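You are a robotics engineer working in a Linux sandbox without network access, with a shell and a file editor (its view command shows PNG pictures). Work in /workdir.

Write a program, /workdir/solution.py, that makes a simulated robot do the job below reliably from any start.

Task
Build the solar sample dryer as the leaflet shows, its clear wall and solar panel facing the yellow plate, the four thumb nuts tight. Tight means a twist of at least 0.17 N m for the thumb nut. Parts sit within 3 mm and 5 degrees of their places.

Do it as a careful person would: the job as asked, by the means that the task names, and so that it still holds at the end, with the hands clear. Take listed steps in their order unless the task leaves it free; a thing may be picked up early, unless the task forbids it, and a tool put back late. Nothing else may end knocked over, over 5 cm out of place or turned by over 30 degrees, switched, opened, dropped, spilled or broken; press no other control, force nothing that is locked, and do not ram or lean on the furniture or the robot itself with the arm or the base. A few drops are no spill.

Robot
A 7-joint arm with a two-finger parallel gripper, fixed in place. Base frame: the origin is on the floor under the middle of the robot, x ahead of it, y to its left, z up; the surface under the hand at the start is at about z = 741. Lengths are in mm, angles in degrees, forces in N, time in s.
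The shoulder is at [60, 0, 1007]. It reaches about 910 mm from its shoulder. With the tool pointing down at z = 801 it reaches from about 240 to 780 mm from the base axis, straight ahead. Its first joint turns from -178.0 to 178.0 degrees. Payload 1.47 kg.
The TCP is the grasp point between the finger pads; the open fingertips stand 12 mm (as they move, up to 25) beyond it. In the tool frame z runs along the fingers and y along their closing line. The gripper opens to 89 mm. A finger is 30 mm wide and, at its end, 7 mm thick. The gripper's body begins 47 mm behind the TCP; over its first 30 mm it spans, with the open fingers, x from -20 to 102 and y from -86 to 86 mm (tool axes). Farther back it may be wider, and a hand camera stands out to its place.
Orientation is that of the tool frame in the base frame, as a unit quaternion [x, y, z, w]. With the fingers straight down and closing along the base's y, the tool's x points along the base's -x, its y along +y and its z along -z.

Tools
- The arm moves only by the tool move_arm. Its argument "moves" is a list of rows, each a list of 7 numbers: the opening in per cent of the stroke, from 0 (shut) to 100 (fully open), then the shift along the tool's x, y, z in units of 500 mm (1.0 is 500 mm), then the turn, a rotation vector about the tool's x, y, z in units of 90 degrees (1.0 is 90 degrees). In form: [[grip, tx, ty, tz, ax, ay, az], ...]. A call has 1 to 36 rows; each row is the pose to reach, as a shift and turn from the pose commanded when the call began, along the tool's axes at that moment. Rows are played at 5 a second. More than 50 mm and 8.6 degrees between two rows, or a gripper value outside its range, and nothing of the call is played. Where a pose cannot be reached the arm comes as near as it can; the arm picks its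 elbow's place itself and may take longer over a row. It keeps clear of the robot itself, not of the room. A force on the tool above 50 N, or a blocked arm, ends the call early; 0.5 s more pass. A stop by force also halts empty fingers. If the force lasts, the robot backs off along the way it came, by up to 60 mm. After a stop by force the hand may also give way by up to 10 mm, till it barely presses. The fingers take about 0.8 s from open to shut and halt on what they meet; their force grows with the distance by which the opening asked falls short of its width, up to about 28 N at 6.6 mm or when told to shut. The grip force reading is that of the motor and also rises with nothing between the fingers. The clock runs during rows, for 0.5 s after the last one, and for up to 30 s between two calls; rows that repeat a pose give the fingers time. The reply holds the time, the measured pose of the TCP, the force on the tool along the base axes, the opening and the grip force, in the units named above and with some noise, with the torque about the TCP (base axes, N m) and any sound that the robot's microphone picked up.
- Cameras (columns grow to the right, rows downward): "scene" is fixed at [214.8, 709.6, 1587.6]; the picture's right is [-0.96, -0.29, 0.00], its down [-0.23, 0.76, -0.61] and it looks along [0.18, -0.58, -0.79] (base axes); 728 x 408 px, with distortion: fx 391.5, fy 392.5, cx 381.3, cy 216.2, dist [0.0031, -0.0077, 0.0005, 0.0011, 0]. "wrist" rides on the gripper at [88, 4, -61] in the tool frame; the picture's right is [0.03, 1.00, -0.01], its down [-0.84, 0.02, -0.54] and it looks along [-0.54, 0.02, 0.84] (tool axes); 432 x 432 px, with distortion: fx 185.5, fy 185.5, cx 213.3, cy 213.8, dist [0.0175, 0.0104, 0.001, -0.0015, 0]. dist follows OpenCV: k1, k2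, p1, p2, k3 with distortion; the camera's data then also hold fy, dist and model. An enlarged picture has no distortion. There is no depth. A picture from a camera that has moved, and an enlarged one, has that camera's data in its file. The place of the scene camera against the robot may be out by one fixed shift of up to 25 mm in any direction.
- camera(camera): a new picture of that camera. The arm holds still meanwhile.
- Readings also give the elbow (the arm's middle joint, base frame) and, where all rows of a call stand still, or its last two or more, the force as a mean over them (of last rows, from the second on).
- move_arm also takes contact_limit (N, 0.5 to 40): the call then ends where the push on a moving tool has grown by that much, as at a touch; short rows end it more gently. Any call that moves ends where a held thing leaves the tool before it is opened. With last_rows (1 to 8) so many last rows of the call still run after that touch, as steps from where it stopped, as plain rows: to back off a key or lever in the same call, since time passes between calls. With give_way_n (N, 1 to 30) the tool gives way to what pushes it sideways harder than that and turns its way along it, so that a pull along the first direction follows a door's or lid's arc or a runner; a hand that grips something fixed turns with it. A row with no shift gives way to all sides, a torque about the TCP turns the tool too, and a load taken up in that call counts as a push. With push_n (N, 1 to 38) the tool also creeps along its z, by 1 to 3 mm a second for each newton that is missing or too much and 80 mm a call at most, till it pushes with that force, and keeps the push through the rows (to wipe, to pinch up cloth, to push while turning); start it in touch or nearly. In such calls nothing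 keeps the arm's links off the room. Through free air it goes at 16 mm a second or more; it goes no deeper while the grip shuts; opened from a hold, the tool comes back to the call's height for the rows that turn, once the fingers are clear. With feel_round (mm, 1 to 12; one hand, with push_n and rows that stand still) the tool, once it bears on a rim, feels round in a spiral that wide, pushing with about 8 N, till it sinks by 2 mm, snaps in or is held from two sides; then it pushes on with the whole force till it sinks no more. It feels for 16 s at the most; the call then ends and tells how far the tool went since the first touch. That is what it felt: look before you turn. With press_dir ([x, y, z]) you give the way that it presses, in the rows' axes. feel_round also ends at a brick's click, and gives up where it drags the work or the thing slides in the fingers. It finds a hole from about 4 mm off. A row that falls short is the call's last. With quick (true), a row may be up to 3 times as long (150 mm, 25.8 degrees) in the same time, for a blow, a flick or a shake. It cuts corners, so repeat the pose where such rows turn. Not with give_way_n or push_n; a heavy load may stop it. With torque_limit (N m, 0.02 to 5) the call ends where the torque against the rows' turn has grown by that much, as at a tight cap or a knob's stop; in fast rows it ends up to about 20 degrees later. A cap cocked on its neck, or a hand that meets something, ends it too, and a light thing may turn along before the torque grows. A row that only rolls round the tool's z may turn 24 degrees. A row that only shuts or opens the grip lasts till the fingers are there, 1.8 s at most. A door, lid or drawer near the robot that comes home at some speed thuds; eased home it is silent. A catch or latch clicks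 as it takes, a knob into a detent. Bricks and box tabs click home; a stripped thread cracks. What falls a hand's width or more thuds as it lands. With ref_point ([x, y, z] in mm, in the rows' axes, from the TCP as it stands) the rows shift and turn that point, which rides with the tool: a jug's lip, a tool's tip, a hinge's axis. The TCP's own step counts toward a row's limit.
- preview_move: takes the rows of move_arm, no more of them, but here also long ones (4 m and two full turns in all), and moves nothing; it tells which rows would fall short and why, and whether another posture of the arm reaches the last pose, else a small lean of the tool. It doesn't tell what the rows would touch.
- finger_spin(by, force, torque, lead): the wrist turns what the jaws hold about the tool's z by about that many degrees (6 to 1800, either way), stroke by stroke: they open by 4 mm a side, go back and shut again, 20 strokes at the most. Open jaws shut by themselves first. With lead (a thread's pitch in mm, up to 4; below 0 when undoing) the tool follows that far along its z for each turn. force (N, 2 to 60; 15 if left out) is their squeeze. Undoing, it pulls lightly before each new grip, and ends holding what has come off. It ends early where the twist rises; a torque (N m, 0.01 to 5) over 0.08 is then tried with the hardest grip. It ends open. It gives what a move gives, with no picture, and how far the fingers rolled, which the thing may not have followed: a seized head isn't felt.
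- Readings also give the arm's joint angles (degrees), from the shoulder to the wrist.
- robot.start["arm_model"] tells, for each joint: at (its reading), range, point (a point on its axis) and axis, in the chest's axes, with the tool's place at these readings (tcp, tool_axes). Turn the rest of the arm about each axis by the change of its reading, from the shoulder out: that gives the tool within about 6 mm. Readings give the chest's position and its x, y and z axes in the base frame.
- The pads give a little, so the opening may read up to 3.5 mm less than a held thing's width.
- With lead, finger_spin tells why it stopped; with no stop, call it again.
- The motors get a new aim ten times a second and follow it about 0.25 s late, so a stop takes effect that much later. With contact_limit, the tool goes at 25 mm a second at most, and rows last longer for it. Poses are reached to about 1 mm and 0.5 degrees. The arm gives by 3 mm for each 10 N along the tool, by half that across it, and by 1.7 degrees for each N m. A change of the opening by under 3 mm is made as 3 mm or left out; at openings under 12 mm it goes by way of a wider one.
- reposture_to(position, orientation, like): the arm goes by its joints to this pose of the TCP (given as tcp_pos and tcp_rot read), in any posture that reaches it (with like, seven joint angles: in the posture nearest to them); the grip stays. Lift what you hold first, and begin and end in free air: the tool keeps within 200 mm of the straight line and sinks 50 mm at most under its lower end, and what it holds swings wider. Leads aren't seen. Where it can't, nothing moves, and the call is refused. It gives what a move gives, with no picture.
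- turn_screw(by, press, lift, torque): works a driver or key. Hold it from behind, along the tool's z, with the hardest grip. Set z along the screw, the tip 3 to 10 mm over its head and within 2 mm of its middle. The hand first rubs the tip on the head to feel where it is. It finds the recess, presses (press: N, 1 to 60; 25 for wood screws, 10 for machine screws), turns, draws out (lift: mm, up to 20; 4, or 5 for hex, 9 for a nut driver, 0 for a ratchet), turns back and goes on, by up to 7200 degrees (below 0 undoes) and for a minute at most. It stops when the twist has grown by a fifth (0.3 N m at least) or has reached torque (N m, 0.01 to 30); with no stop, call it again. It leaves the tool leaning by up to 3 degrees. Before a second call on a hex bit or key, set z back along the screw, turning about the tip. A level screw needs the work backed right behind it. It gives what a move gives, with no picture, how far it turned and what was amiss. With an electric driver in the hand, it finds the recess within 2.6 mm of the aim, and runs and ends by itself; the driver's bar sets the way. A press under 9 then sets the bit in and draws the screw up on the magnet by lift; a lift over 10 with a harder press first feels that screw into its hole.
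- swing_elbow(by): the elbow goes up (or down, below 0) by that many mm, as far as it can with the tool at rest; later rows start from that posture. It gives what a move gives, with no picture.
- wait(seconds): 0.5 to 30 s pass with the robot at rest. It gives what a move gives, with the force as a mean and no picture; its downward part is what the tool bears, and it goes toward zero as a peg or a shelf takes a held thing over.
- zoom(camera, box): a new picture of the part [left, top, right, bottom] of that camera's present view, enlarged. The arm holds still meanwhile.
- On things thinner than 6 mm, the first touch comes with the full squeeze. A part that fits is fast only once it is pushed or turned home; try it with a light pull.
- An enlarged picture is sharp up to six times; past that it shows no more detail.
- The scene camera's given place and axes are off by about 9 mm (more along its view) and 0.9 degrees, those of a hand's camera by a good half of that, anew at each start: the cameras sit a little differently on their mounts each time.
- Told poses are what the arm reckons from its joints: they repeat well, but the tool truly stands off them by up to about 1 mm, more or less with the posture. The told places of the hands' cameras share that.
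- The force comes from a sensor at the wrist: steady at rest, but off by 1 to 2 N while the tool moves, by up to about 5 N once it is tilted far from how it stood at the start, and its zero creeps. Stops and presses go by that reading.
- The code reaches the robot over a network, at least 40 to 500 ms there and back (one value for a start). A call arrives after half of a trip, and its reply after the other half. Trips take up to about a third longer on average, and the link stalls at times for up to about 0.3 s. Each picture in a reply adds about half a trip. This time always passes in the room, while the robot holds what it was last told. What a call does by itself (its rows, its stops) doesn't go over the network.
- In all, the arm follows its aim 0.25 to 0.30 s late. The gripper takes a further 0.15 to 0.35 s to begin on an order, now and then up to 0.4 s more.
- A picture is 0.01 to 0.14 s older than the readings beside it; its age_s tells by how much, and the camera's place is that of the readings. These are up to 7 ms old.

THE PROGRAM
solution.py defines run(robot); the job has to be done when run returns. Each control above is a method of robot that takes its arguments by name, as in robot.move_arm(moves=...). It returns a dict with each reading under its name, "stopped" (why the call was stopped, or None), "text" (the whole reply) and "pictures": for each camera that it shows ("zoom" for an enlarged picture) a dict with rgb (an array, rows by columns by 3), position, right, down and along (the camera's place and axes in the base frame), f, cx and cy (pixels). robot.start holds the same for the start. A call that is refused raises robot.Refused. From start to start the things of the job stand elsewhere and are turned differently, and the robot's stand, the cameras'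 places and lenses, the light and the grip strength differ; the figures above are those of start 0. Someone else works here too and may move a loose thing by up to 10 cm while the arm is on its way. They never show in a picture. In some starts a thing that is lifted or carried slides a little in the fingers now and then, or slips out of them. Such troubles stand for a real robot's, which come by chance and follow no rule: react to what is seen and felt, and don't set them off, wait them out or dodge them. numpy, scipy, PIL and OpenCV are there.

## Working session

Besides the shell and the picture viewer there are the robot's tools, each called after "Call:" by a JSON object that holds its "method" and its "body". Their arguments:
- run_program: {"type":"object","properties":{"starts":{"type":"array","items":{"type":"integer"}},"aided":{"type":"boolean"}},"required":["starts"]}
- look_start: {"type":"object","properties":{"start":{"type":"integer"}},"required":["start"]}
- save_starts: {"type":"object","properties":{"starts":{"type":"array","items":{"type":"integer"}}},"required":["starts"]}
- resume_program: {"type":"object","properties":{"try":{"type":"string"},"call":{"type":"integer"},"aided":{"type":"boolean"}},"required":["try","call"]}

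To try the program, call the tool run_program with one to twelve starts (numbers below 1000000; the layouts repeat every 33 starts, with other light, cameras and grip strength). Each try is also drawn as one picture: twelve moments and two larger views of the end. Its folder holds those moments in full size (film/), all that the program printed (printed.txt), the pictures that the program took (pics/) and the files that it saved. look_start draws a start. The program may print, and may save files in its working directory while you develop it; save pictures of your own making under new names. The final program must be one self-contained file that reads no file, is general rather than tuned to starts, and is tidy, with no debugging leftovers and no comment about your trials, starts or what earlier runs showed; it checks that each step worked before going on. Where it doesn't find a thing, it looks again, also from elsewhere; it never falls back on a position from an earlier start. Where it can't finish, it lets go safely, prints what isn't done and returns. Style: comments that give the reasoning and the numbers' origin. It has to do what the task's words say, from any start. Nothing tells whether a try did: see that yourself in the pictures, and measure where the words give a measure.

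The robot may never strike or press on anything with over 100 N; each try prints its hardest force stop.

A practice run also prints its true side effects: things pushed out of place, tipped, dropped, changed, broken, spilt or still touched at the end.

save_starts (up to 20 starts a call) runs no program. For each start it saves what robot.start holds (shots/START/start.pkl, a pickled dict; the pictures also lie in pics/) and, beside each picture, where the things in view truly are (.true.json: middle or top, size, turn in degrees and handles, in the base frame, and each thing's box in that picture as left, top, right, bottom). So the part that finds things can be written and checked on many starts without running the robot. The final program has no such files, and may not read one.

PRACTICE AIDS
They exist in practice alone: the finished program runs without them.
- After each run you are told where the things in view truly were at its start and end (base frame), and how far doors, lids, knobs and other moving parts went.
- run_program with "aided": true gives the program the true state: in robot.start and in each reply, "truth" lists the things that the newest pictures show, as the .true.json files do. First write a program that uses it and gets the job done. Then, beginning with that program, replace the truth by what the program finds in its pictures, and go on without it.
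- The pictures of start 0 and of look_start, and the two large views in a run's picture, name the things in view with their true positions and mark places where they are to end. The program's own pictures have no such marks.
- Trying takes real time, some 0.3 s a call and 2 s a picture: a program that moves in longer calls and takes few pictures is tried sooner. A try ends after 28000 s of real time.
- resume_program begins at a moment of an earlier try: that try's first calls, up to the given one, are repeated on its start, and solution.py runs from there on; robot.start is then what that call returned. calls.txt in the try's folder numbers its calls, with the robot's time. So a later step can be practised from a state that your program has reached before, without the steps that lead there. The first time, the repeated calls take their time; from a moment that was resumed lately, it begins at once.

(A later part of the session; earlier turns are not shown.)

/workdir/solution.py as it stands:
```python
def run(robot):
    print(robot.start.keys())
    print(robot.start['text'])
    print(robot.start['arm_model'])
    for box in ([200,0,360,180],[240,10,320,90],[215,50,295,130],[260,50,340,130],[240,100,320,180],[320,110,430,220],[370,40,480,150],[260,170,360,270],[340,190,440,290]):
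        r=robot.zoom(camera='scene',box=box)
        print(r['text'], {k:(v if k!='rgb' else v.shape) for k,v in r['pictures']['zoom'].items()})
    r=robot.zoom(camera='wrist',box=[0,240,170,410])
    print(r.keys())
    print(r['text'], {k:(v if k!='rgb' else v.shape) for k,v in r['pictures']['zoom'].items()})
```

View /workdir/v/a.png

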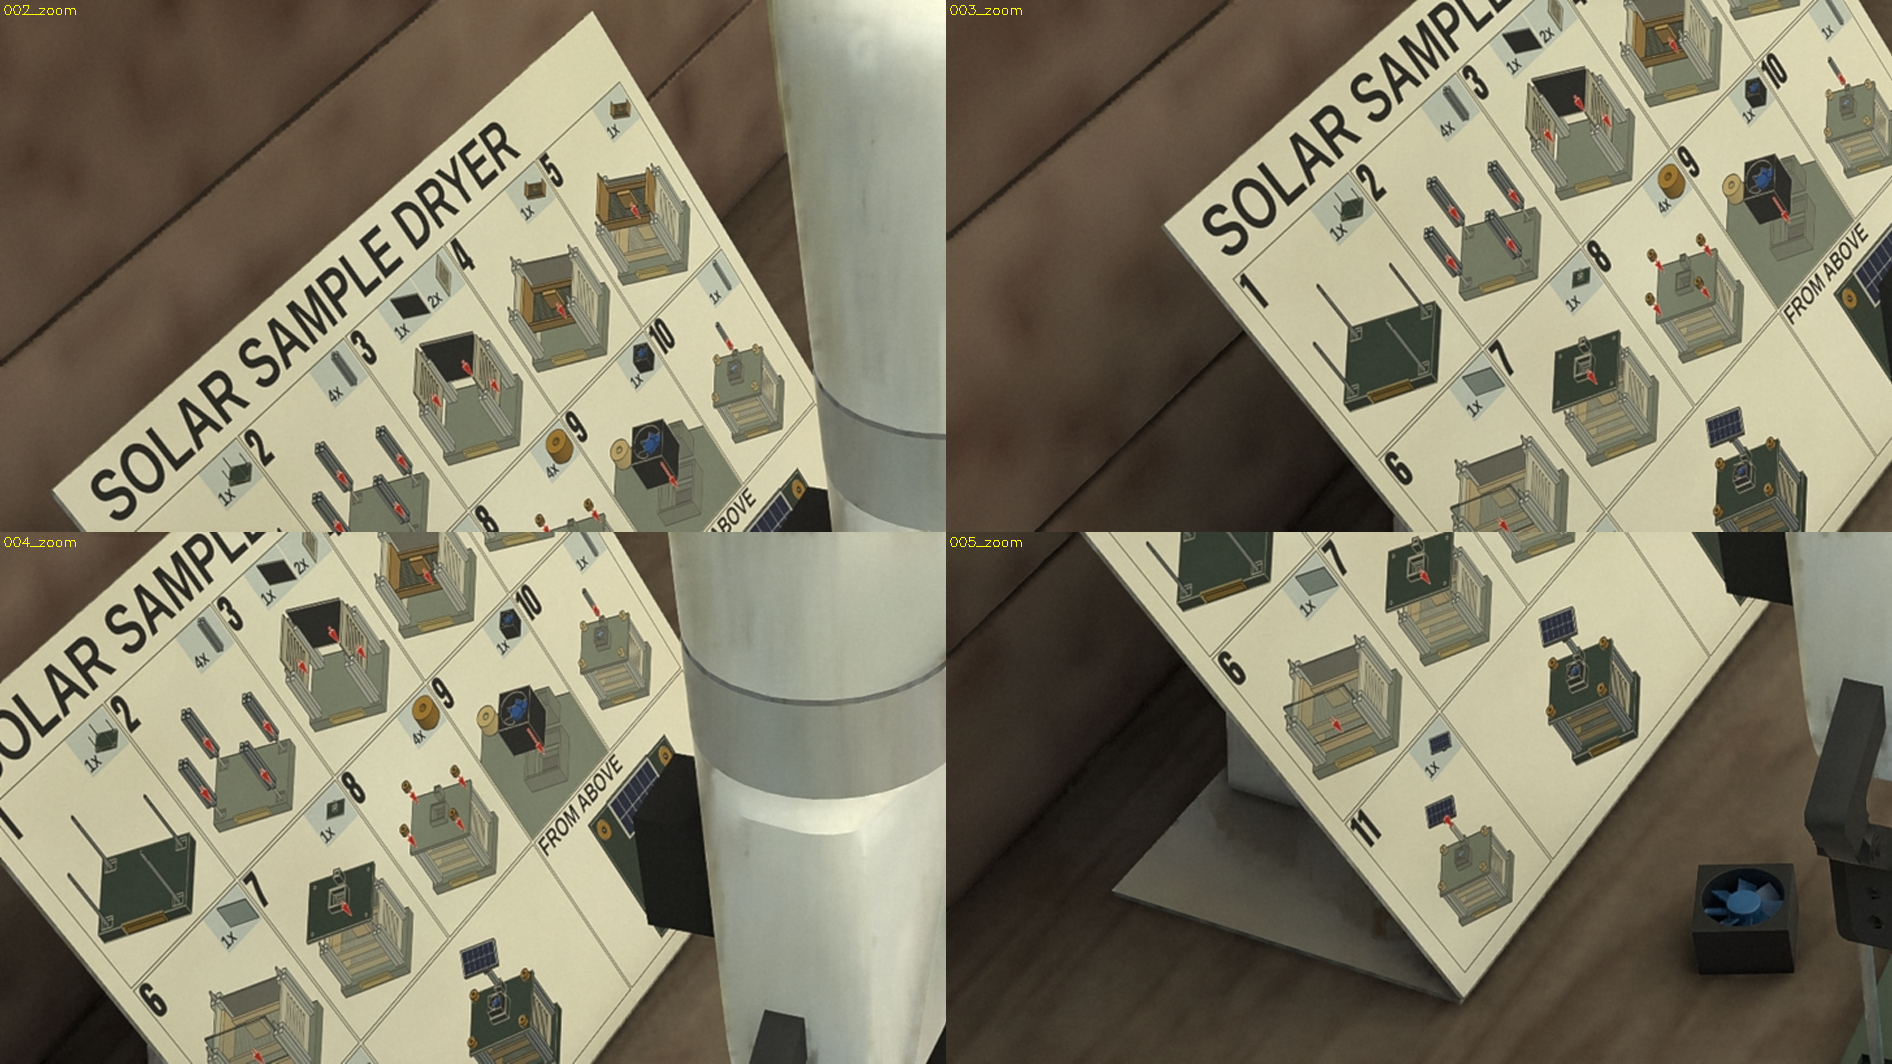

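View /workdir/v/b.png

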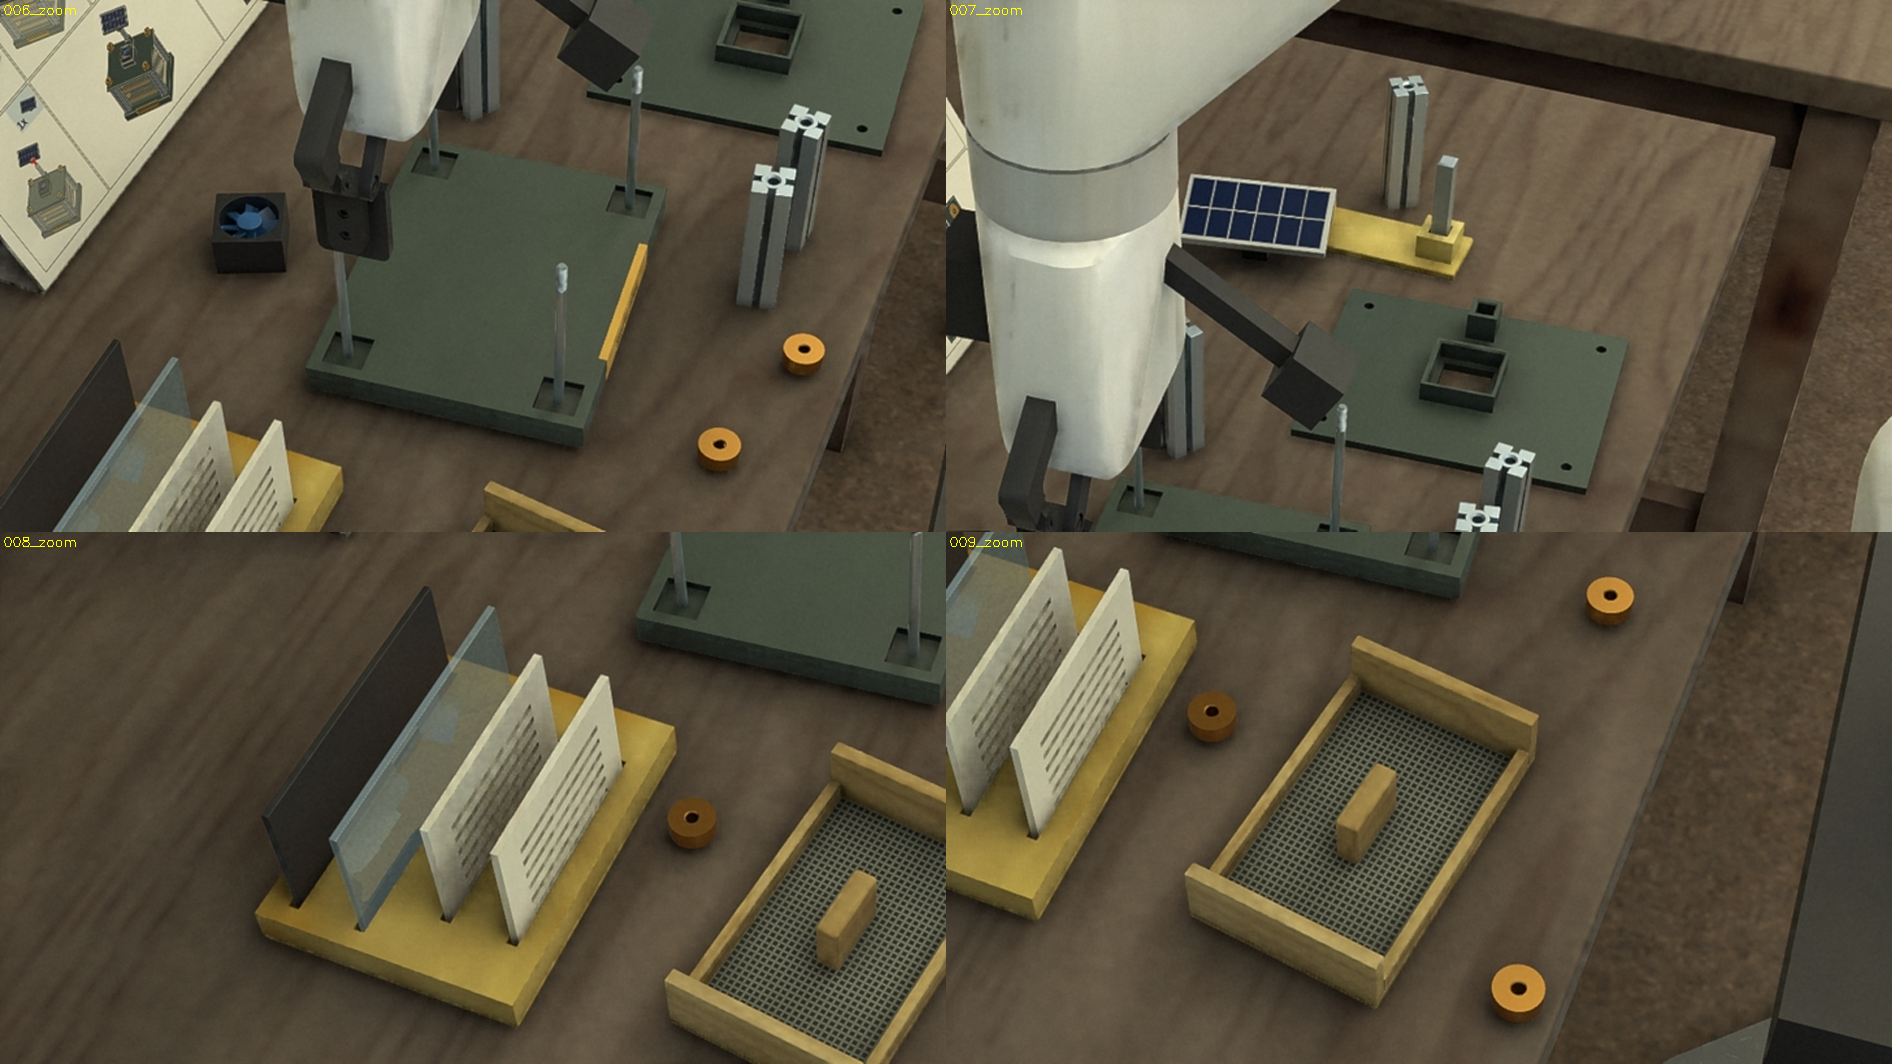

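View /workdir/v/c.png

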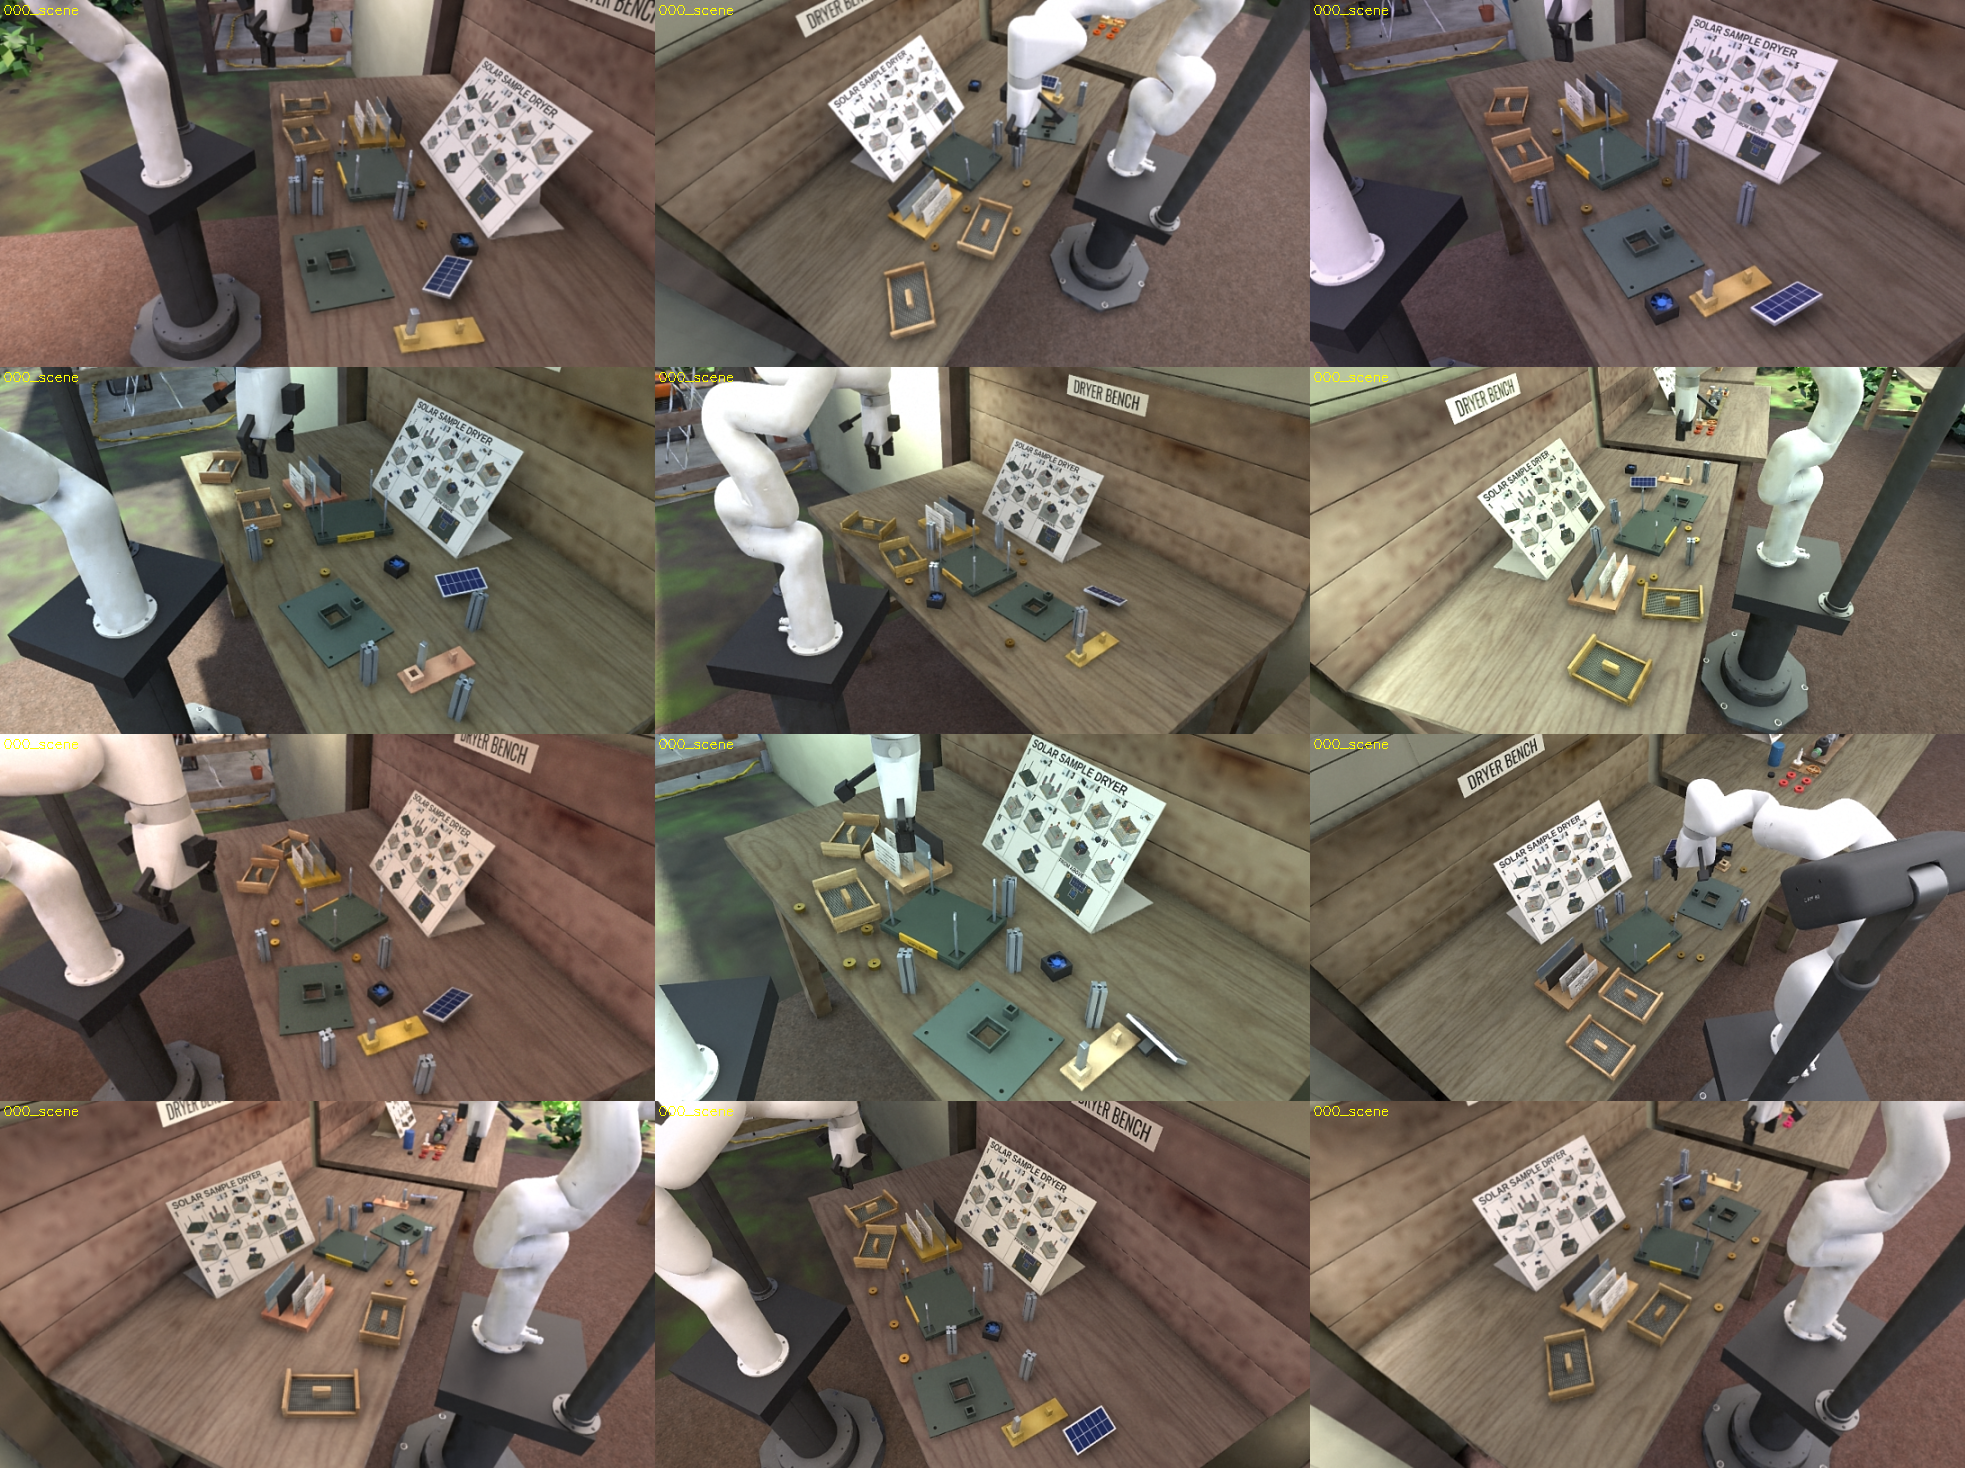

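```bash
cd /workdir; cat > tools/tab.py <<'E'
import json,glob,pickle,collections,numpy as np
D=collections.defaultdict(list)
for s in range(20):
    seen=set()
    st=pickle.load(open(f'shots/{s}/start.pkl','rb'))
    p=st['pictures']
    print(s,st['tcp_pos'],st['tcp_rot'],np.round(st['joint angles']),st['chest position'],p['scene']['position'],p['scene']['f'],p['scene']['rgb'].shape,p['wrist']['f'],p['wrist']['rgb'].shape, np.round(p['wrist']['position']-st['tcp_pos']),p['wrist']['along'])
    for c in('scene','wrist'):
        for t in json.load(open(f'shots/{s}/pics/000_{c}.true.json'))['things']:
            k=(t['name'],tuple(t['centre']))
            if k in seen: continue
            seen.add(k);D[t['name']].append((s,t))
for n,l in D.items():
    print('==',n,len(l))
    C=np.array([t['centre'] for s,t in l]);S=np.array([t['size'] for s,t in l])
    print(' range',C.min(0),C.max(0),'r',np.hypot(C[:,0],C[:,1]).min().round(),np.hypot(C[:,0],C[:,1]).max().round(),'size',S.min(0),S.max(0),'tilt',set(t['tilt'] for s,t in l), set(k for s,t in l for k in t))
    if n in('dryer base','solar panel','square mast','black wall'):
        for s,t in l: print('  ',s,t['centre'],t['size'],t['yaw'],t['foot_top_z'])
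E
python3 tools/tab.py
```

```text
0 [431.1, 113.1, 1020.6] [-0.001, 1.0, 0.0, 0.001] [  95.  -44.  -58.  123.  -36.   84. -131.] [-0.0, 0.0, 1007.0] [ 214.8  709.6 1587.6] 391.5 (408, 728, 3) 185.5 (432, 432, 3) [-89.   3.  62.] [ 0.5444  0.0227 -0.8385]
1 [371.4, 123.3, 1084.2] [0.0, 1.0, 0.0, 0.0] [  68.  -35.  -33.  123.  -18.   88. -139.] [0.0, -0.0, 1007.0] [ 876.2 -444.3 1354.9] 450.2 (408, 728, 3) 248.4 (432, 432, 3) [-88.  -0.  65.] [ 0.5863 -0.0662 -0.8074]
2 [326.6, 272.9, 1000.7] [0.0, 1.0, 0.0, 0.001] [  44.  -18.    2.  130.    0.   68. -135.] [0.0, 0.1, 1007.0] [  64.5  888.8 1608.2] 379.3 (408, 728, 3) 231.2 (432, 432, 3) [-86.   3.  63.] [ 0.4596  0.018  -0.888 ]
3 [421.3, 280.9, 1074.6] [0.0, 1.0, 0.0, 0.0] [  38.   -4.    0.  104.    0.   80. -142.] [0.2, 0.0, 1007.0] [ 738.2 -450.1 1375.9] 527.0 (408, 728, 3) 214.6 (432, 432, 3) [-90.   3.  58.] [ 0.4848 -0.0696 -0.8719]
4 [370.8, 125.7, 1090.7] [0.001, 1.0, 0.0, 0.0] [  70.  -35.  -34.  122.  -19.   89. -138.] [0.0, -0.1, 1007.2] [ 695.9 -470.9 1409.3] 497.5 (408, 728, 3) 201.7 (432, 432, 3) [-91.   4.  61.] [ 0.4691 -0.003  -0.8831]
5 [106.8, 394.5, 1049.2] [0.0, 1.0, 0.0, 0.0] [ 83. -16.   0. 120.   0.  76. -97.] [-0.0, -0.0, 1007.0] [ 626.8 -793.2 1571.2] 552.0 (408, 728, 3) 240.3 (432, 432, 3) [-90.   2.  62.] [ 0.5852  0.0222 -0.8106]
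6 [436.4, -199.4, 1026.0] [0.0, 1.0, 0.0, 0.0] [-47. -11.  18. 118.   3.  72. 149.] [-0.0, -0.1, 1007.1] [ 195.   910.5 1450.3] 371.3 (408, 728, 3) 220.3 (432, 432, 3) [-91.  -5.  58.] [ 0.5129  0.044  -0.8573]
7 [437.5, 2.2, 1050.9] [0.0, 1.0, 0.0, 0.0] [  79.  -46.  -55.  120.  -36.   90. -146.] [0.1, -0.0, 1007.0] [ 875.7 -387.9 1425.6] 424.9 (408, 728, 3) 229.8 (432, 432, 3) [-85.   3.  62.] [ 0.5676  0.0392 -0.8224]
8 [450.7, 286.4, 999.0] [0.0, 1.0, 0.0, 0.0] [  32.    2.    5.  110.   -0.   69. -144.] [0.1, 0.0, 1007.0] [ 497.8 -499.4 1464.8] 568.7 (408, 728, 3) 220.9 (432, 432, 3) [-92.   0.  59.] [ 0.4648  0.045  -0.8843]
9 [494.9, 201.3, 977.1] [-0.001, 1.0, 0.0, 0.0] [  15.    1.   10.  114.   -0.   65. -155.] [-0.2, -0.0, 1007.1] [-358.3  456.6 1871.5] 496.4 (408, 728, 3) 208.5 (432, 432, 3) [-86.   3.  61.] [ 0.54    0.0316 -0.8411]
10 [233.5, -322.3, 1061.4] [-0.002, 1.0, 0.001, -0.002] [-59. -22.  -2. 123.  -1.  79. 119.] [0.1, 0.1, 1006.9] [ 192.1  696.  1383.5] 400.9 (408, 728, 3) 214.6 (432, 432, 3) [-88.  -7.  59.] [ 0.5211  0.0258 -0.8531]
11 [109.7, 452.4, 1012.7] [0.0, 1.0, 0.001, 0.0] [ 82.  -4.   2. 114.   0.  70. -96.] [-0.1, -0.2, 1007.0] [ 760.8 -285.1 1604.5] 440.6 (408, 728, 3) 203.9 (432, 432, 3) [-88.  -6.  62.] [ 0.567   0.0632 -0.8213]
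12 [417.8, -199.2, 1038.5] [0.0, 1.0, 0.0, 0.0] [-42. -14.  11. 119.   3.  74. 148.] [-0.0, -0.0, 1006.9] [ -53.5  652.7 1510.1] 418.5 (408, 728, 3) 219.9 (432, 432, 3) [-86.  -4.  59.] [ 0.4529 -0.0465 -0.8904]
13 [269.7, 257.2, 1000.5] [0.0, 1.0, 0.0, 0.0] [  50.  -28.    0.  138.    0.   70. -129.] [0.0, -0.2, 1006.9] [  96.  -605.3 1582.2] 454.5 (408, 728, 3) 221.5 (432, 432, 3) [-87.  -0.  55.] [ 0.5061 -0.008  -0.8624]
14 [214.2, 407.5, 981.8] [-0.001, 1.0, 0.0, 0.0] [  67.   -7.    2.  122.    0.   65. -111.] [-0.1, -0.2, 1006.9] [ 222.2 -484.6 1599.8] 536.0 (408, 728, 3) 221.1 (432, 432, 3) [-97.   1.  65.] [ 0.4506  0.052  -0.8912]
15 [523.2, 30.5, 1043.8] [0.0, 1.0, -0.001, 0.0] [  97.  -29.  -77.  106.  -28.   82. -154.] [-0.1, 0.0, 1007.0] [-642.8  609.1 1670.6] 557.5 (408, 728, 3) 200.0 (432, 432, 3) [-85.  -0.  61.] [ 0.4678 -0.0661 -0.8814]
16 [-34.7, 410.2, 1030.7] [0.0, 1.0, 0.0, 0.0] [102. -11.   1. 118.   0.  73. -77.] [-0.2, -0.1, 1006.8] [ 633.6 -165.4 1547.9] 435.9 (408, 728, 3) 226.6 (432, 432, 3) [-95.   5.  63.] [ 0.483  -0.0508 -0.8742]
17 [72.4, 475.4, 1039.9] [-0.001, 1.0, 0.001, -0.001] [ 88.  -1.   0. 106.   0.  75. -92.] [0.1, -0.2, 1006.9] [ 494.6 -330.1 1649.8] 460.4 (408, 728, 3) 235.4 (432, 432, 3) [-92.   3.  65.] [ 0.4895 -0.0267 -0.8716]
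18 [390.2, -32.5, 1047.2] [-0.001, 1.0, 0.0, -0.001] [  50.  -41.  -40.  129.  -25.   85. -160.] [0.0, -0.1, 1006.9] [ -19.6  567.2 1563.6] 381.2 (408, 728, 3) 214.1 (432, 432, 3) [-93.  -6.  62.] [ 0.4408  0.0676 -0.8951]
19 [456.7, -75.4, 1090.2] [0.0, 1.0, 0.0, 0.0] [-98. -44.  58. 109.  36.  96. 136.] [0.0, -0.2, 1006.9] [ -36.3 -579.9 1650.8] 371.6 (408, 728, 3) 213.5 (432, 432, 3) [-89.   0.  60.] [ 0.5665  0.0129 -0.8239]
== dryer base 20
 range [ 283. -204.  791.] [564. 469. 814.] r 451.0 680.0 size [194. 157. 119.] [210. 170. 129.] tilt {0} {'name', 'box', 'centre', 'foot_top_z', 'tilt', 'yaw', 'size'}
   0 [445.0, -73.0, 804.0] [203.0, 164.0, 125.0] -90.0 [741.0, 866.0]
   1 [493.0, 299.0, 802.0] [198.0, 160.0, 122.0] -45.0 [741.0, 863.0]
   2 [548.0, 258.0, 814.0] [210.0, 170.0, 129.0] 173.0 [749.0, 878.0]
   3 [421.0, 416.0, 806.0] [196.0, 159.0, 120.0] -38.0 [746.0, 867.0]
   4 [390.0, 460.0, 809.0] [196.0, 159.0, 120.0] 33.0 [749.0, 869.0]
   5 [376.0, 337.0, 805.0] [194.0, 157.0, 119.0] -40.0 [746.0, 865.0]
   6 [486.0, 31.0, 807.0] [205.0, 166.0, 126.0] -96.0 [744.0, 870.0]
   7 [551.0, 398.0, 806.0] [199.0, 161.0, 122.0] -116.0 [745.0, 867.0]
   8 [505.0, 309.0, 808.0] [209.0, 169.0, 128.0] -42.0 [744.0, 872.0]
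   9 [457.0, 350.0, 795.0] [201.0, 163.0, 123.0] -55.0 [734.0, 857.0]
   10 [528.0, -204.0, 791.0] [195.0, 158.0, 120.0] 173.0 [731.0, 851.0]
   11 [398.0, 334.0, 798.0] [209.0, 169.0, 129.0] -41.0 [734.0, 862.0]
   12 [471.0, 56.0, 794.0] [197.0, 160.0, 121.0] -157.0 [734.0, 855.0]
   13 [482.0, -5.0, 798.0] [205.0, 166.0, 126.0] -81.0 [735.0, 861.0]
   14 [449.0, 230.0, 793.0] [195.0, 158.0, 120.0] -65.0 [733.0, 853.0]
   15 [564.0, 227.0, 806.0] [204.0, 165.0, 125.0] -66.0 [743.0, 868.0]
   16 [283.0, 469.0, 801.0] [197.0, 160.0, 121.0] -36.0 [741.0, 862.0]
   17 [417.0, 385.0, 804.0] [207.0, 168.0, 127.0] 50.0 [741.0, 868.0]
   18 [461.0, 32.0, 805.0] [205.0, 166.0, 126.0] 10.0 [742.0, 868.0]
   19 [498.0, -40.0, 805.0] [199.0, 161.0, 122.0] -90.0 [744.0, 866.0]
== grooved post 80
 range [ 106. -566.  775.] [871. 541. 797.] r 317.0 877.0 size [22. 22. 88.] [24. 24. 95.] tilt {0} {'name', 'box', 'centre', 'foot_top_z', 'tilt', 'yaw', 'size'}
== louvred wall 40
 range [ 72.  92. 776.] [543. 662. 797.] r 518.0 704.0 size [105.   4.  81.] [114.   4.  88.] tilt {0} {'name', 'box', 'centre', 'foot_top_z', 'tilt', 'yaw', 'size'}
== clear wall 20
 range [109.  92. 776.] [610. 690. 797.] r 599.0 741.0 size [142.   4.  81.] [154.   4.  88.] tilt {0} {'name', 'box', 'centre', 'foot_top_z', 'tilt', 'yaw', 'size'}
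== black wall 20
 range [128.  92. 776.] [611. 718. 797.] r 583.0 757.0 size [142.   4.  81.] [154.   4.  88.] tilt {0} {'name', 'box', 'centre', 'foot_top_z', 'tilt', 'yaw', 'size'}
   0 [609.0, 168.0, 788.0] [149.0, 4.0, 85.0] -95.0 [745.0, 830.0]
   1 [428.0, 530.0, 787.0] [145.0, 4.0, 83.0] -47.0 [745.0, 828.0]
   2 [599.0, 463.0, 797.0] [154.0, 4.0, 88.0] -94.0 [753.0, 841.0]
   3 [332.0, 627.0, 791.0] [143.0, 4.0, 82.0] -46.0 [750.0, 832.0]
   4 [282.0, 612.0, 794.0] [143.0, 4.0, 82.0] -44.0 [753.0, 835.0]
   5 [274.0, 597.0, 790.0] [142.0, 4.0, 81.0] -40.0 [749.0, 831.0]
   6 [578.0, 315.0, 791.0] [150.0, 4.0, 86.0] -87.0 [748.0, 834.0]
   7 [387.0, 642.0, 790.0] [145.0, 4.0, 83.0] -44.0 [749.0, 832.0]
   8 [475.0, 578.0, 792.0] [153.0, 4.0, 87.0] -57.0 [748.0, 836.0]
   9 [361.0, 581.0, 780.0] [147.0, 4.0, 84.0] -46.0 [738.0, 822.0]
   10 [576.0, 92.0, 776.0] [143.0, 4.0, 82.0] -90.0 [735.0, 817.0]
   11 [285.0, 608.0, 782.0] [153.0, 4.0, 88.0] -38.0 [738.0, 825.0]
   12 [537.0, 341.0, 779.0] [144.0, 4.0, 83.0] -76.0 [737.0, 820.0]
   13 [564.0, 267.0, 782.0] [150.0, 4.0, 86.0] -88.0 [739.0, 825.0]
   14 [516.0, 475.0, 778.0] [143.0, 4.0, 82.0] 105.0 [737.0, 818.0]
   15 [499.0, 491.0, 790.0] [149.0, 4.0, 85.0] -54.0 [747.0, 833.0]
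   16 [128.0, 718.0, 786.0] [144.0, 4.0, 83.0] -33.0 [745.0, 827.0]
   17 [350.0, 602.0, 788.0] [152.0, 4.0, 87.0] -54.0 [745.0, 831.0]
   18 [567.0, 314.0, 789.0] [150.0, 4.0, 86.0] -82.0 [746.0, 832.0]
   19 [611.0, 194.0, 789.0] [145.0, 4.0, 83.0] -96.0 [747.0, 831.0]
== drying screen 40
 range [-112.   69.  749.] [481. 718. 768.] r 338.0 828.0 size [150.  94.  35.] [162. 102.  38.] tilt {0} {'name', 'box', 'centre', 'foot_top_z', 'tilt', 'yaw', 'size'}
== dryer roof 20
 range [ 340. -404.  743.] [629. 257. 762.] r 363.0 632.0 size [189. 152.  24.] [204. 164.  26.] tilt {0} {'name', 'box', 'centre', 'foot_top_z', 'tilt', 'yaw', 'size'}
== dryer fan 20
 range [ 311. -496.  744.] [810. 511. 763.] r 357.0 851.0 size [41. 41. 26.] [44. 44. 28.] tilt {0} {'name', 'box', 'centre', 'foot_top_z', 'tilt', 'yaw', 'size'}
== square mast 20
 range [ 382. -578.  772.] [772. 219. 793.] r 436.0 775.0 size [11. 11. 69.] [12. 12. 75.] tilt {0} {'name', 'box', 'centre', 'foot_top_z', 'tilt', 'yaw', 'size'}
   0 [389.0, -485.0, 783.0] [12.0, 12.0, 73.0] -95.0 [747.0, 820.0]
   1 [772.0, -67.0, 782.0] [11.0, 11.0, 71.0] -47.0 [747.0, 818.0]
   2 [390.0, -195.0, 793.0] [12.0, 12.0, 75.0] -94.0 [755.0, 830.0]
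   3 [704.0, 56.0, 787.0] [11.0, 11.0, 70.0] -46.0 [752.0, 822.0]
   4 [661.0, 56.0, 790.0] [11.0, 11.0, 70.0] -26.0 [755.0, 825.0]
   5 [682.0, 44.0, 786.0] [11.0, 11.0, 69.0] -40.0 [751.0, 821.0]
   6 [446.0, -361.0, 786.0] [12.0, 12.0, 73.0] -87.0 [750.0, 823.0]
   7 [755.0, 60.0, 786.0] [11.0, 11.0, 71.0] -44.0 [751.0, 822.0]
   8 [699.0, -74.0, 787.0] [12.0, 12.0, 75.0] -57.0 [750.0, 825.0]
   9 [748.0, 27.0, 775.0] [11.0, 11.0, 72.0] -55.0 [740.0, 811.0]
   10 [453.0, -578.0, 772.0] [11.0, 11.0, 70.0] -90.0 [737.0, 807.0]
   11 [710.0, 65.0, 777.0] [12.0, 12.0, 75.0] -38.0 [740.0, 814.0]
   12 [550.0, -348.0, 775.0] [11.0, 11.0, 71.0] -76.0 [739.0, 810.0]
   13 [485.0, -395.0, 778.0] [12.0, 12.0, 73.0] -101.0 [741.0, 814.0]
   14 [570.0, -204.0, 773.0] [11.0, 11.0, 70.0] -75.0 [738.0, 808.0]
   15 [759.0, -147.0, 785.0] [12.0, 12.0, 73.0] -54.0 [749.0, 822.0]
   16 [601.0, 219.0, 782.0] [11.0, 11.0, 70.0] -33.0 [746.0, 817.0]
   17 [615.0, -34.0, 784.0] [12.0, 12.0, 74.0] -54.0 [747.0, 821.0]
   18 [498.0, -372.0, 784.0] [12.0, 12.0, 73.0] -82.0 [748.0, 821.0]
   19 [382.0, -455.0, 785.0] [11.0, 11.0, 71.0] -96.0 [749.0, 820.0]
== solar panel 20
 range [ 390. -640.  752.] [895. 360. 772.] r 531.0 911.0 size [102.  51.  42.] [110.  55.  45.] tilt {0, 66} {'name', 'box', 'centre', 'foot_top_z', 'tilt', 'yaw', 'size'}
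   0 [517.0, -453.0, 763.0] [106.0, 53.0, 44.0] -174.0 [741.0, 785.0]
   1 [780.0, 72.0, 763.0] [104.0, 52.0, 43.0] -92.0 [741.0, 784.0]
   2 [472.0, -244.0, 772.0] [110.0, 55.0, 45.0] -174.0 [749.0, 794.0]
   3 [827.0, 64.0, 767.0] [103.0, 51.0, 42.0] -135.0 [746.0, 788.0]
   4 [700.0, 287.0, 770.0] [103.0, 51.0, 42.0] 35.0 [749.0, 791.0]
   5 [742.0, 259.0, 767.0] [102.0, 51.0, 42.0] 153.0 [746.0, 787.0]
   6 [607.0, -254.0, 766.0] [107.0, 54.0, 44.0] -163.0 [744.0, 788.0]
   7 [880.0, 199.0, 766.0] [104.0, 52.0, 43.0] -116.0 [745.0, 788.0]
   8 [831.0, -43.0, 763.0] [109.0, 55.0, 45.0] -64.0 [729.0, 797.0]
   9 [822.0, 175.0, 755.0] [105.0, 53.0, 43.0] 151.0 [734.0, 777.0]
   10 [390.0, -640.0, 752.0] [102.0, 51.0, 42.0] 9.0 [731.0, 773.0]
   11 [857.0, 124.0, 756.0] [110.0, 55.0, 45.0] 54.0 [734.0, 779.0]
   12 [704.0, -197.0, 755.0] [103.0, 52.0, 42.0] 86.0 [734.0, 776.0]
   13 [539.0, -476.0, 757.0] [107.0, 54.0, 44.0] -158.0 [735.0, 779.0]
   14 [712.0, -184.0, 754.0] [102.0, 51.0, 42.0] -35.0 [733.0, 775.0]
   15 [895.0, -172.0, 765.0] [107.0, 53.0, 44.0] 12.0 [743.0, 787.0]
   16 [689.0, 360.0, 758.0] [103.0, 52.0, 42.0] -13.0 [726.0, 791.0]
   17 [776.0, 55.0, 763.0] [109.0, 54.0, 45.0] -126.0 [741.0, 785.0]
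   18 [617.0, -438.0, 764.0] [108.0, 54.0, 44.0] -148.0 [742.0, 786.0]
   19 [562.0, -460.0, 765.0] [104.0, 52.0, 43.0] -172.0 [744.0, 786.0]
== thumb nut 20
 range [ 188. -268.  738.] [650. 592. 756.] r 324.0 740.0 size [23. 23. 13.] [24. 24. 14.] tilt {0} {'name', 'box', 'centre', 'foot_top_z', 'tilt', 'yaw', 'size'}
```

```bash
cd /workdir; mkdir -p dev; cat > dev/lib0.py <<'E'
import numpy as np, cv2, pickle, time
from scipy.spatial.transform import Rotation as Rot
def Rz(a): return Rot.from_euler('z',a,degrees=True).as_matrix()
def Ry(a): return Rot.from_euler('y',a,degrees=True).as_matrix()
def Rx(a): return Rot.from_euler('x',a,degrees=True).as_matrix()
def down(yaw,lean=0):
    return Rz(yaw)@np.diag([1.,-1,-1])@Ry(lean)
class A:
    def __init__(s,robot):
        s.r=robot;s.upd(robot.start);s.grip=100
    def upd(s,r):
        s.last=r
        s.p=np.array(r['tcp_pos'],float);s.R=Rot.from_quat(r['tcp_rot']).as_matrix();s.q=np.array(r['joint angles'])
        return r
    def move(s,p,R=None,grip=None,step=45,hold=0,**kw):
        if R is None:R=s.R
        if grip is not None:s.grip=grip
        d=s.R.T@(np.array(p)-s.p);rv=np.degrees(Rot.from_matrix(s.R.T@R).as_rotvec())
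        n=int(max(1,np.ceil(np.linalg.norm(d)/step),np.ceil(np.linalg.norm(rv)/8)))
        rows=[[s.grip,*(d*k/n/500),*(rv*k/n/90)] for k in range(1,n+1)]
        rows+=[rows[-1]]*hold
        return s.upd(s.r.move_arm(moves=[[float(x) for x in r] for r in rows],**kw))
    def rep(s,p,R,like):
        return s.upd(s.r.reposture_to(position=[float(x) for x in p],orientation=[float(x) for x in Rot.from_matrix(R).as_quat()],like=like))
E
cat dev/lib0.py > solution.py; cat >> solution.py <<'E'
def run(robot):
    a=A(robot)
    t=time.time()
    r=a.rep([430,0,1050],down(0),[0,0,0,110,0,70,0]);print(r['text'],time.time()-t)
    w=robot.start['pictures']['wrist'];R0=Rot.from_quat(robot.start['tcp_rot']).as_matrix()
    cp=R0.T@(w['position']-robot.start['tcp_pos']);ca=R0.T@w['along']
    def look(pt,yaw,lean,dist,half):
        R=down(yaw,lean)
        r=a.move(np.array(pt)-R@(cp+ca*dist),R)
        print(r['text'],list(r['pictures']),time.time()-t)
        robot.zoom(camera='wrist',box=[216-half,216-half,216+half,216+half])
    look([445,-73,760],0,33,330,70)
    look([285,-177,833],0,33,170,36)
    look([340,-344,750],-40,33,280,80)
    look([340,-344,750],-40,33,250,36)
    look([517,-453,763],-40,33,230,60)
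    look([517,-453,763],-100,-20,200,60)
    look([517,-453,763],-170,-20,200,60)
    look([517,-453,763],-40,0,330,60)
    a.move([430,0,1050],down(0))
    for g in (100,60,30,0):
        r=a.move([430,0,1050],down(0),grip=g,hold=3);print(r['text'])
        robot.zoom(camera='scene',box=[320,40,420,140])
        robot.camera(camera='wrist')
    a.move([430,0,1050],down(90))
    for g in (100,60,30,0):
        r=a.move([430,0,1050],down(105),grip=g,hold=3);print(r['text'])
        robot.zoom(camera='scene',box=[320,40,420,140])
    print(robot.preview_move(moves=[[0,0,1.0,0,0,0,0]]))
E
```

```text
(no output)
```

Call:
{"method": "run_program", "body": {"starts": [0], "aided": true}}

```text
start 0: the program ran to its end; ended at 41 s after 40 calls; force stops 0; side effects: none; picture: runs/003_start0/film.png
truly, at the start (base frame, mm): dryer base middle [445.0, -73.0, 804.0], turned -90.0 degrees; grooved post middle [285.0, -177.0, 787.0], turned 171.0 degrees; grooved post middle [433.0, -547.0, 787.0], turned 27.0 degrees; grooved post middle [508.0, -237.0, 787.0], turned 141.0 degrees; grooved post middle [293.0, -122.0, 787.0], turned -175.0 degrees; louvred wall middle [505.0, 177.0, 788.0], turned -95.0 degrees; louvred wall middle [539.0, 174.0, 788.0], turned -95.0 degrees; clear wall middle [574.0, 171.0, 788.0], turned -95.0 degrees; black wall middle [609.0, 168.0, 788.0], turned -95.0 degrees; drying screen middle [366.0, 176.0, 760.0], turned -103.0 degrees; drying screen middle [455.0, 451.0, 760.0], turned -126.0 degrees; dryer roof middle [340.0, -344.0, 754.0], turned 179.0 degrees; dryer fan middle [600.0, -71.0, 755.0], turned -162.0 degrees; square mast middle [389.0, -485.0, 783.0], turned -95.0 degrees; solar panel middle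 [517.0, -453.0, 763.0], turned -174.0 degrees; thumb nut middle [457.0, 137.0, 748.0], turned 68.0 degrees
truly, at the end (base frame, mm): dryer base middle [445.0, -73.0, 804.0], turned -90.0 degrees; grooved post middle [285.0, -177.0, 787.0], turned 171.0 degrees; grooved post middle [433.0, -547.0, 787.0], turned 27.0 degrees; grooved post middle [508.0, -237.0, 787.0], turned 141.0 degrees; grooved post middle [293.0, -122.0, 787.0], turned -175.0 degrees; louvred wall middle [505.0, 177.0, 788.0], turned -95.0 degrees; louvred wall middle [539.0, 174.0, 788.0], turned -95.0 degrees; clear wall middle [574.0, 171.0, 788.0], turned -95.0 degrees; black wall middle [609.0, 168.0, 788.0], turned -95.0 degrees; drying screen middle [366.0, 176.0, 760.0], turned -103.0 degrees; drying screen middle [455.0, 451.0, 760.0], turned -126.0 degrees; dryer roof middle [340.0, -344.0, 754.0], turned 179.0 degrees; dryer fan middle [600.0, -71.0, 755.0], turned -162.0 degrees; square mast middle [389.0, -485.0, 783.0], turned -95.0 degrees; solar panel middle [517.0, -453.0, 763.0], turned -174.0 degrees; thumb nut middle [457.0, 137.0, 748.0], turned 68.0 degrees
ches the last pose from here)', 'would fall short': 'row 1 (row 1: joint 1 at its end (1 is at the shoulder); short by 209.0 mm and 0.0 degrees; no clear posture reaches the last pose from here)', 'truth': [{'name': 'dryer base', 'centre': [445.0, -73.0, 804.0], 'size': [203.0, 164.0, 125.0], 'yaw': -90.0, 'tilt': 0, 'foot_top_z': [741.0, 866.0]}, {'name': 'grooved post', 'centre': [285.0, -177.0, 787.0], 'size': [23.0, 23.0, 92.0], 'yaw': 171.0, 'tilt': 0, 'foot_top_z': [741.0, 833.0]}, {'name': 'grooved post', 'centre': [433.0, -547.0, 787.0], 'size': [23.0, 23.0, 92.0], 'yaw': 27.0, 'tilt': 0, 'foot_top_z': [741.0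, 833.0]}, {'name': 'grooved post', 'centre': [508.0, -237.0, 787.0], 'size': [23.0, 23.0, 92.0], 'yaw': 141.0, 'tilt': 0, 'foot_top_z': [741.0, 833.0]}, {'name': 'grooved post', 'centre': [293.0, -122.0, 787.0], 'size': [23.0, 23.0, 92.0], 'yaw': -175.0, 'tilt': 0, 'foot_top_z': [741.0, 833.0]}, {'name': 'louvred wall', 'centre': [505.0, 177.0, 788.0], 'size': [110.0, 4.0, 85.0], 'yaw': -95.0, 'tilt': 0, 'foot_top_z': [745.0, 830.0]}, {'name': 'louvred wall', 'centre': [539.0, 174.0, 788.0], 'size': [110.0, 4.0, 85.0], 'yaw': -95.0, 'tilt': 0, 'foot_top_z': [745.0, 830.0]}, {'name': 'clear wall', 'centre': [574.0, 171.0, 788.0], 'size': [149.0, 4.0, 85.0], 'yaw': -95.0, 'tilt': 0, 'foot_top_z': [745.0, 830.0]}, {'name': 'black wall', 'centre': [609.0, 168.0, 788.0], 'size': [149.0, 4.0, 85.0], 'yaw': -95.0, 'tilt': 0, 'foot_top_z': [745.0, 830.0]}, {'name': 'drying screen', 'centre': [366.0, 176.0, 760.0], 'size': [157.0, 99.0, 37.0], 'yaw': -103.0, 'tilt': 0, 'foot_top_z': [741.0, 778.0]}, {'name': 'drying screen', 'centre': [455.0, 451.0, 760.0], 'size': [157.0, 99.0, 37.0], 'yaw': -126.0, 'tilt': 0, 'foot_top_z': [741.0, 778.0]}, {'name': 'dryer roof', 'centre': [340.0, -344.0, 754.0], 'size': [197.0, 159.0, 25.0], 'yaw': 179.0, 'tilt': 0, 'foot_top_z': [741.0, 767.0]}, {'name': 'dryer fan', 'centre': [600.0, -71.0, 755.0], 'size': [43.0, 43.0, 27.0], 'yaw': -162.0, 'tilt': 0, 'foot_top_z': [741.0, 768.0]}, {'name': 'square mast', 'centre': [389.0, -485.0, 783.0], 'size': [12.0, 12.0, 73.0], 'yaw': -95.0, 'tilt': 0, 'foot_top_z': [747.0, 820.0]}, {'name': 'solar panel', 'centre': [517.0, -453.0, 763.0], 'size': [106.0, 53.0, 44.0], 'yaw': -174.0, 'tilt': 0, 'foot_top_z': [741.0, 785.0]}, {'name': 'thumb nut', 'centre': [457.0, 137.0, 748.0], 'size': [24.0, 24.0, 14.0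], 'yaw': 68.0, 'tilt': 0, 'foot_top_z': [741.0, 755.0]}], 'pictures': {}}
```

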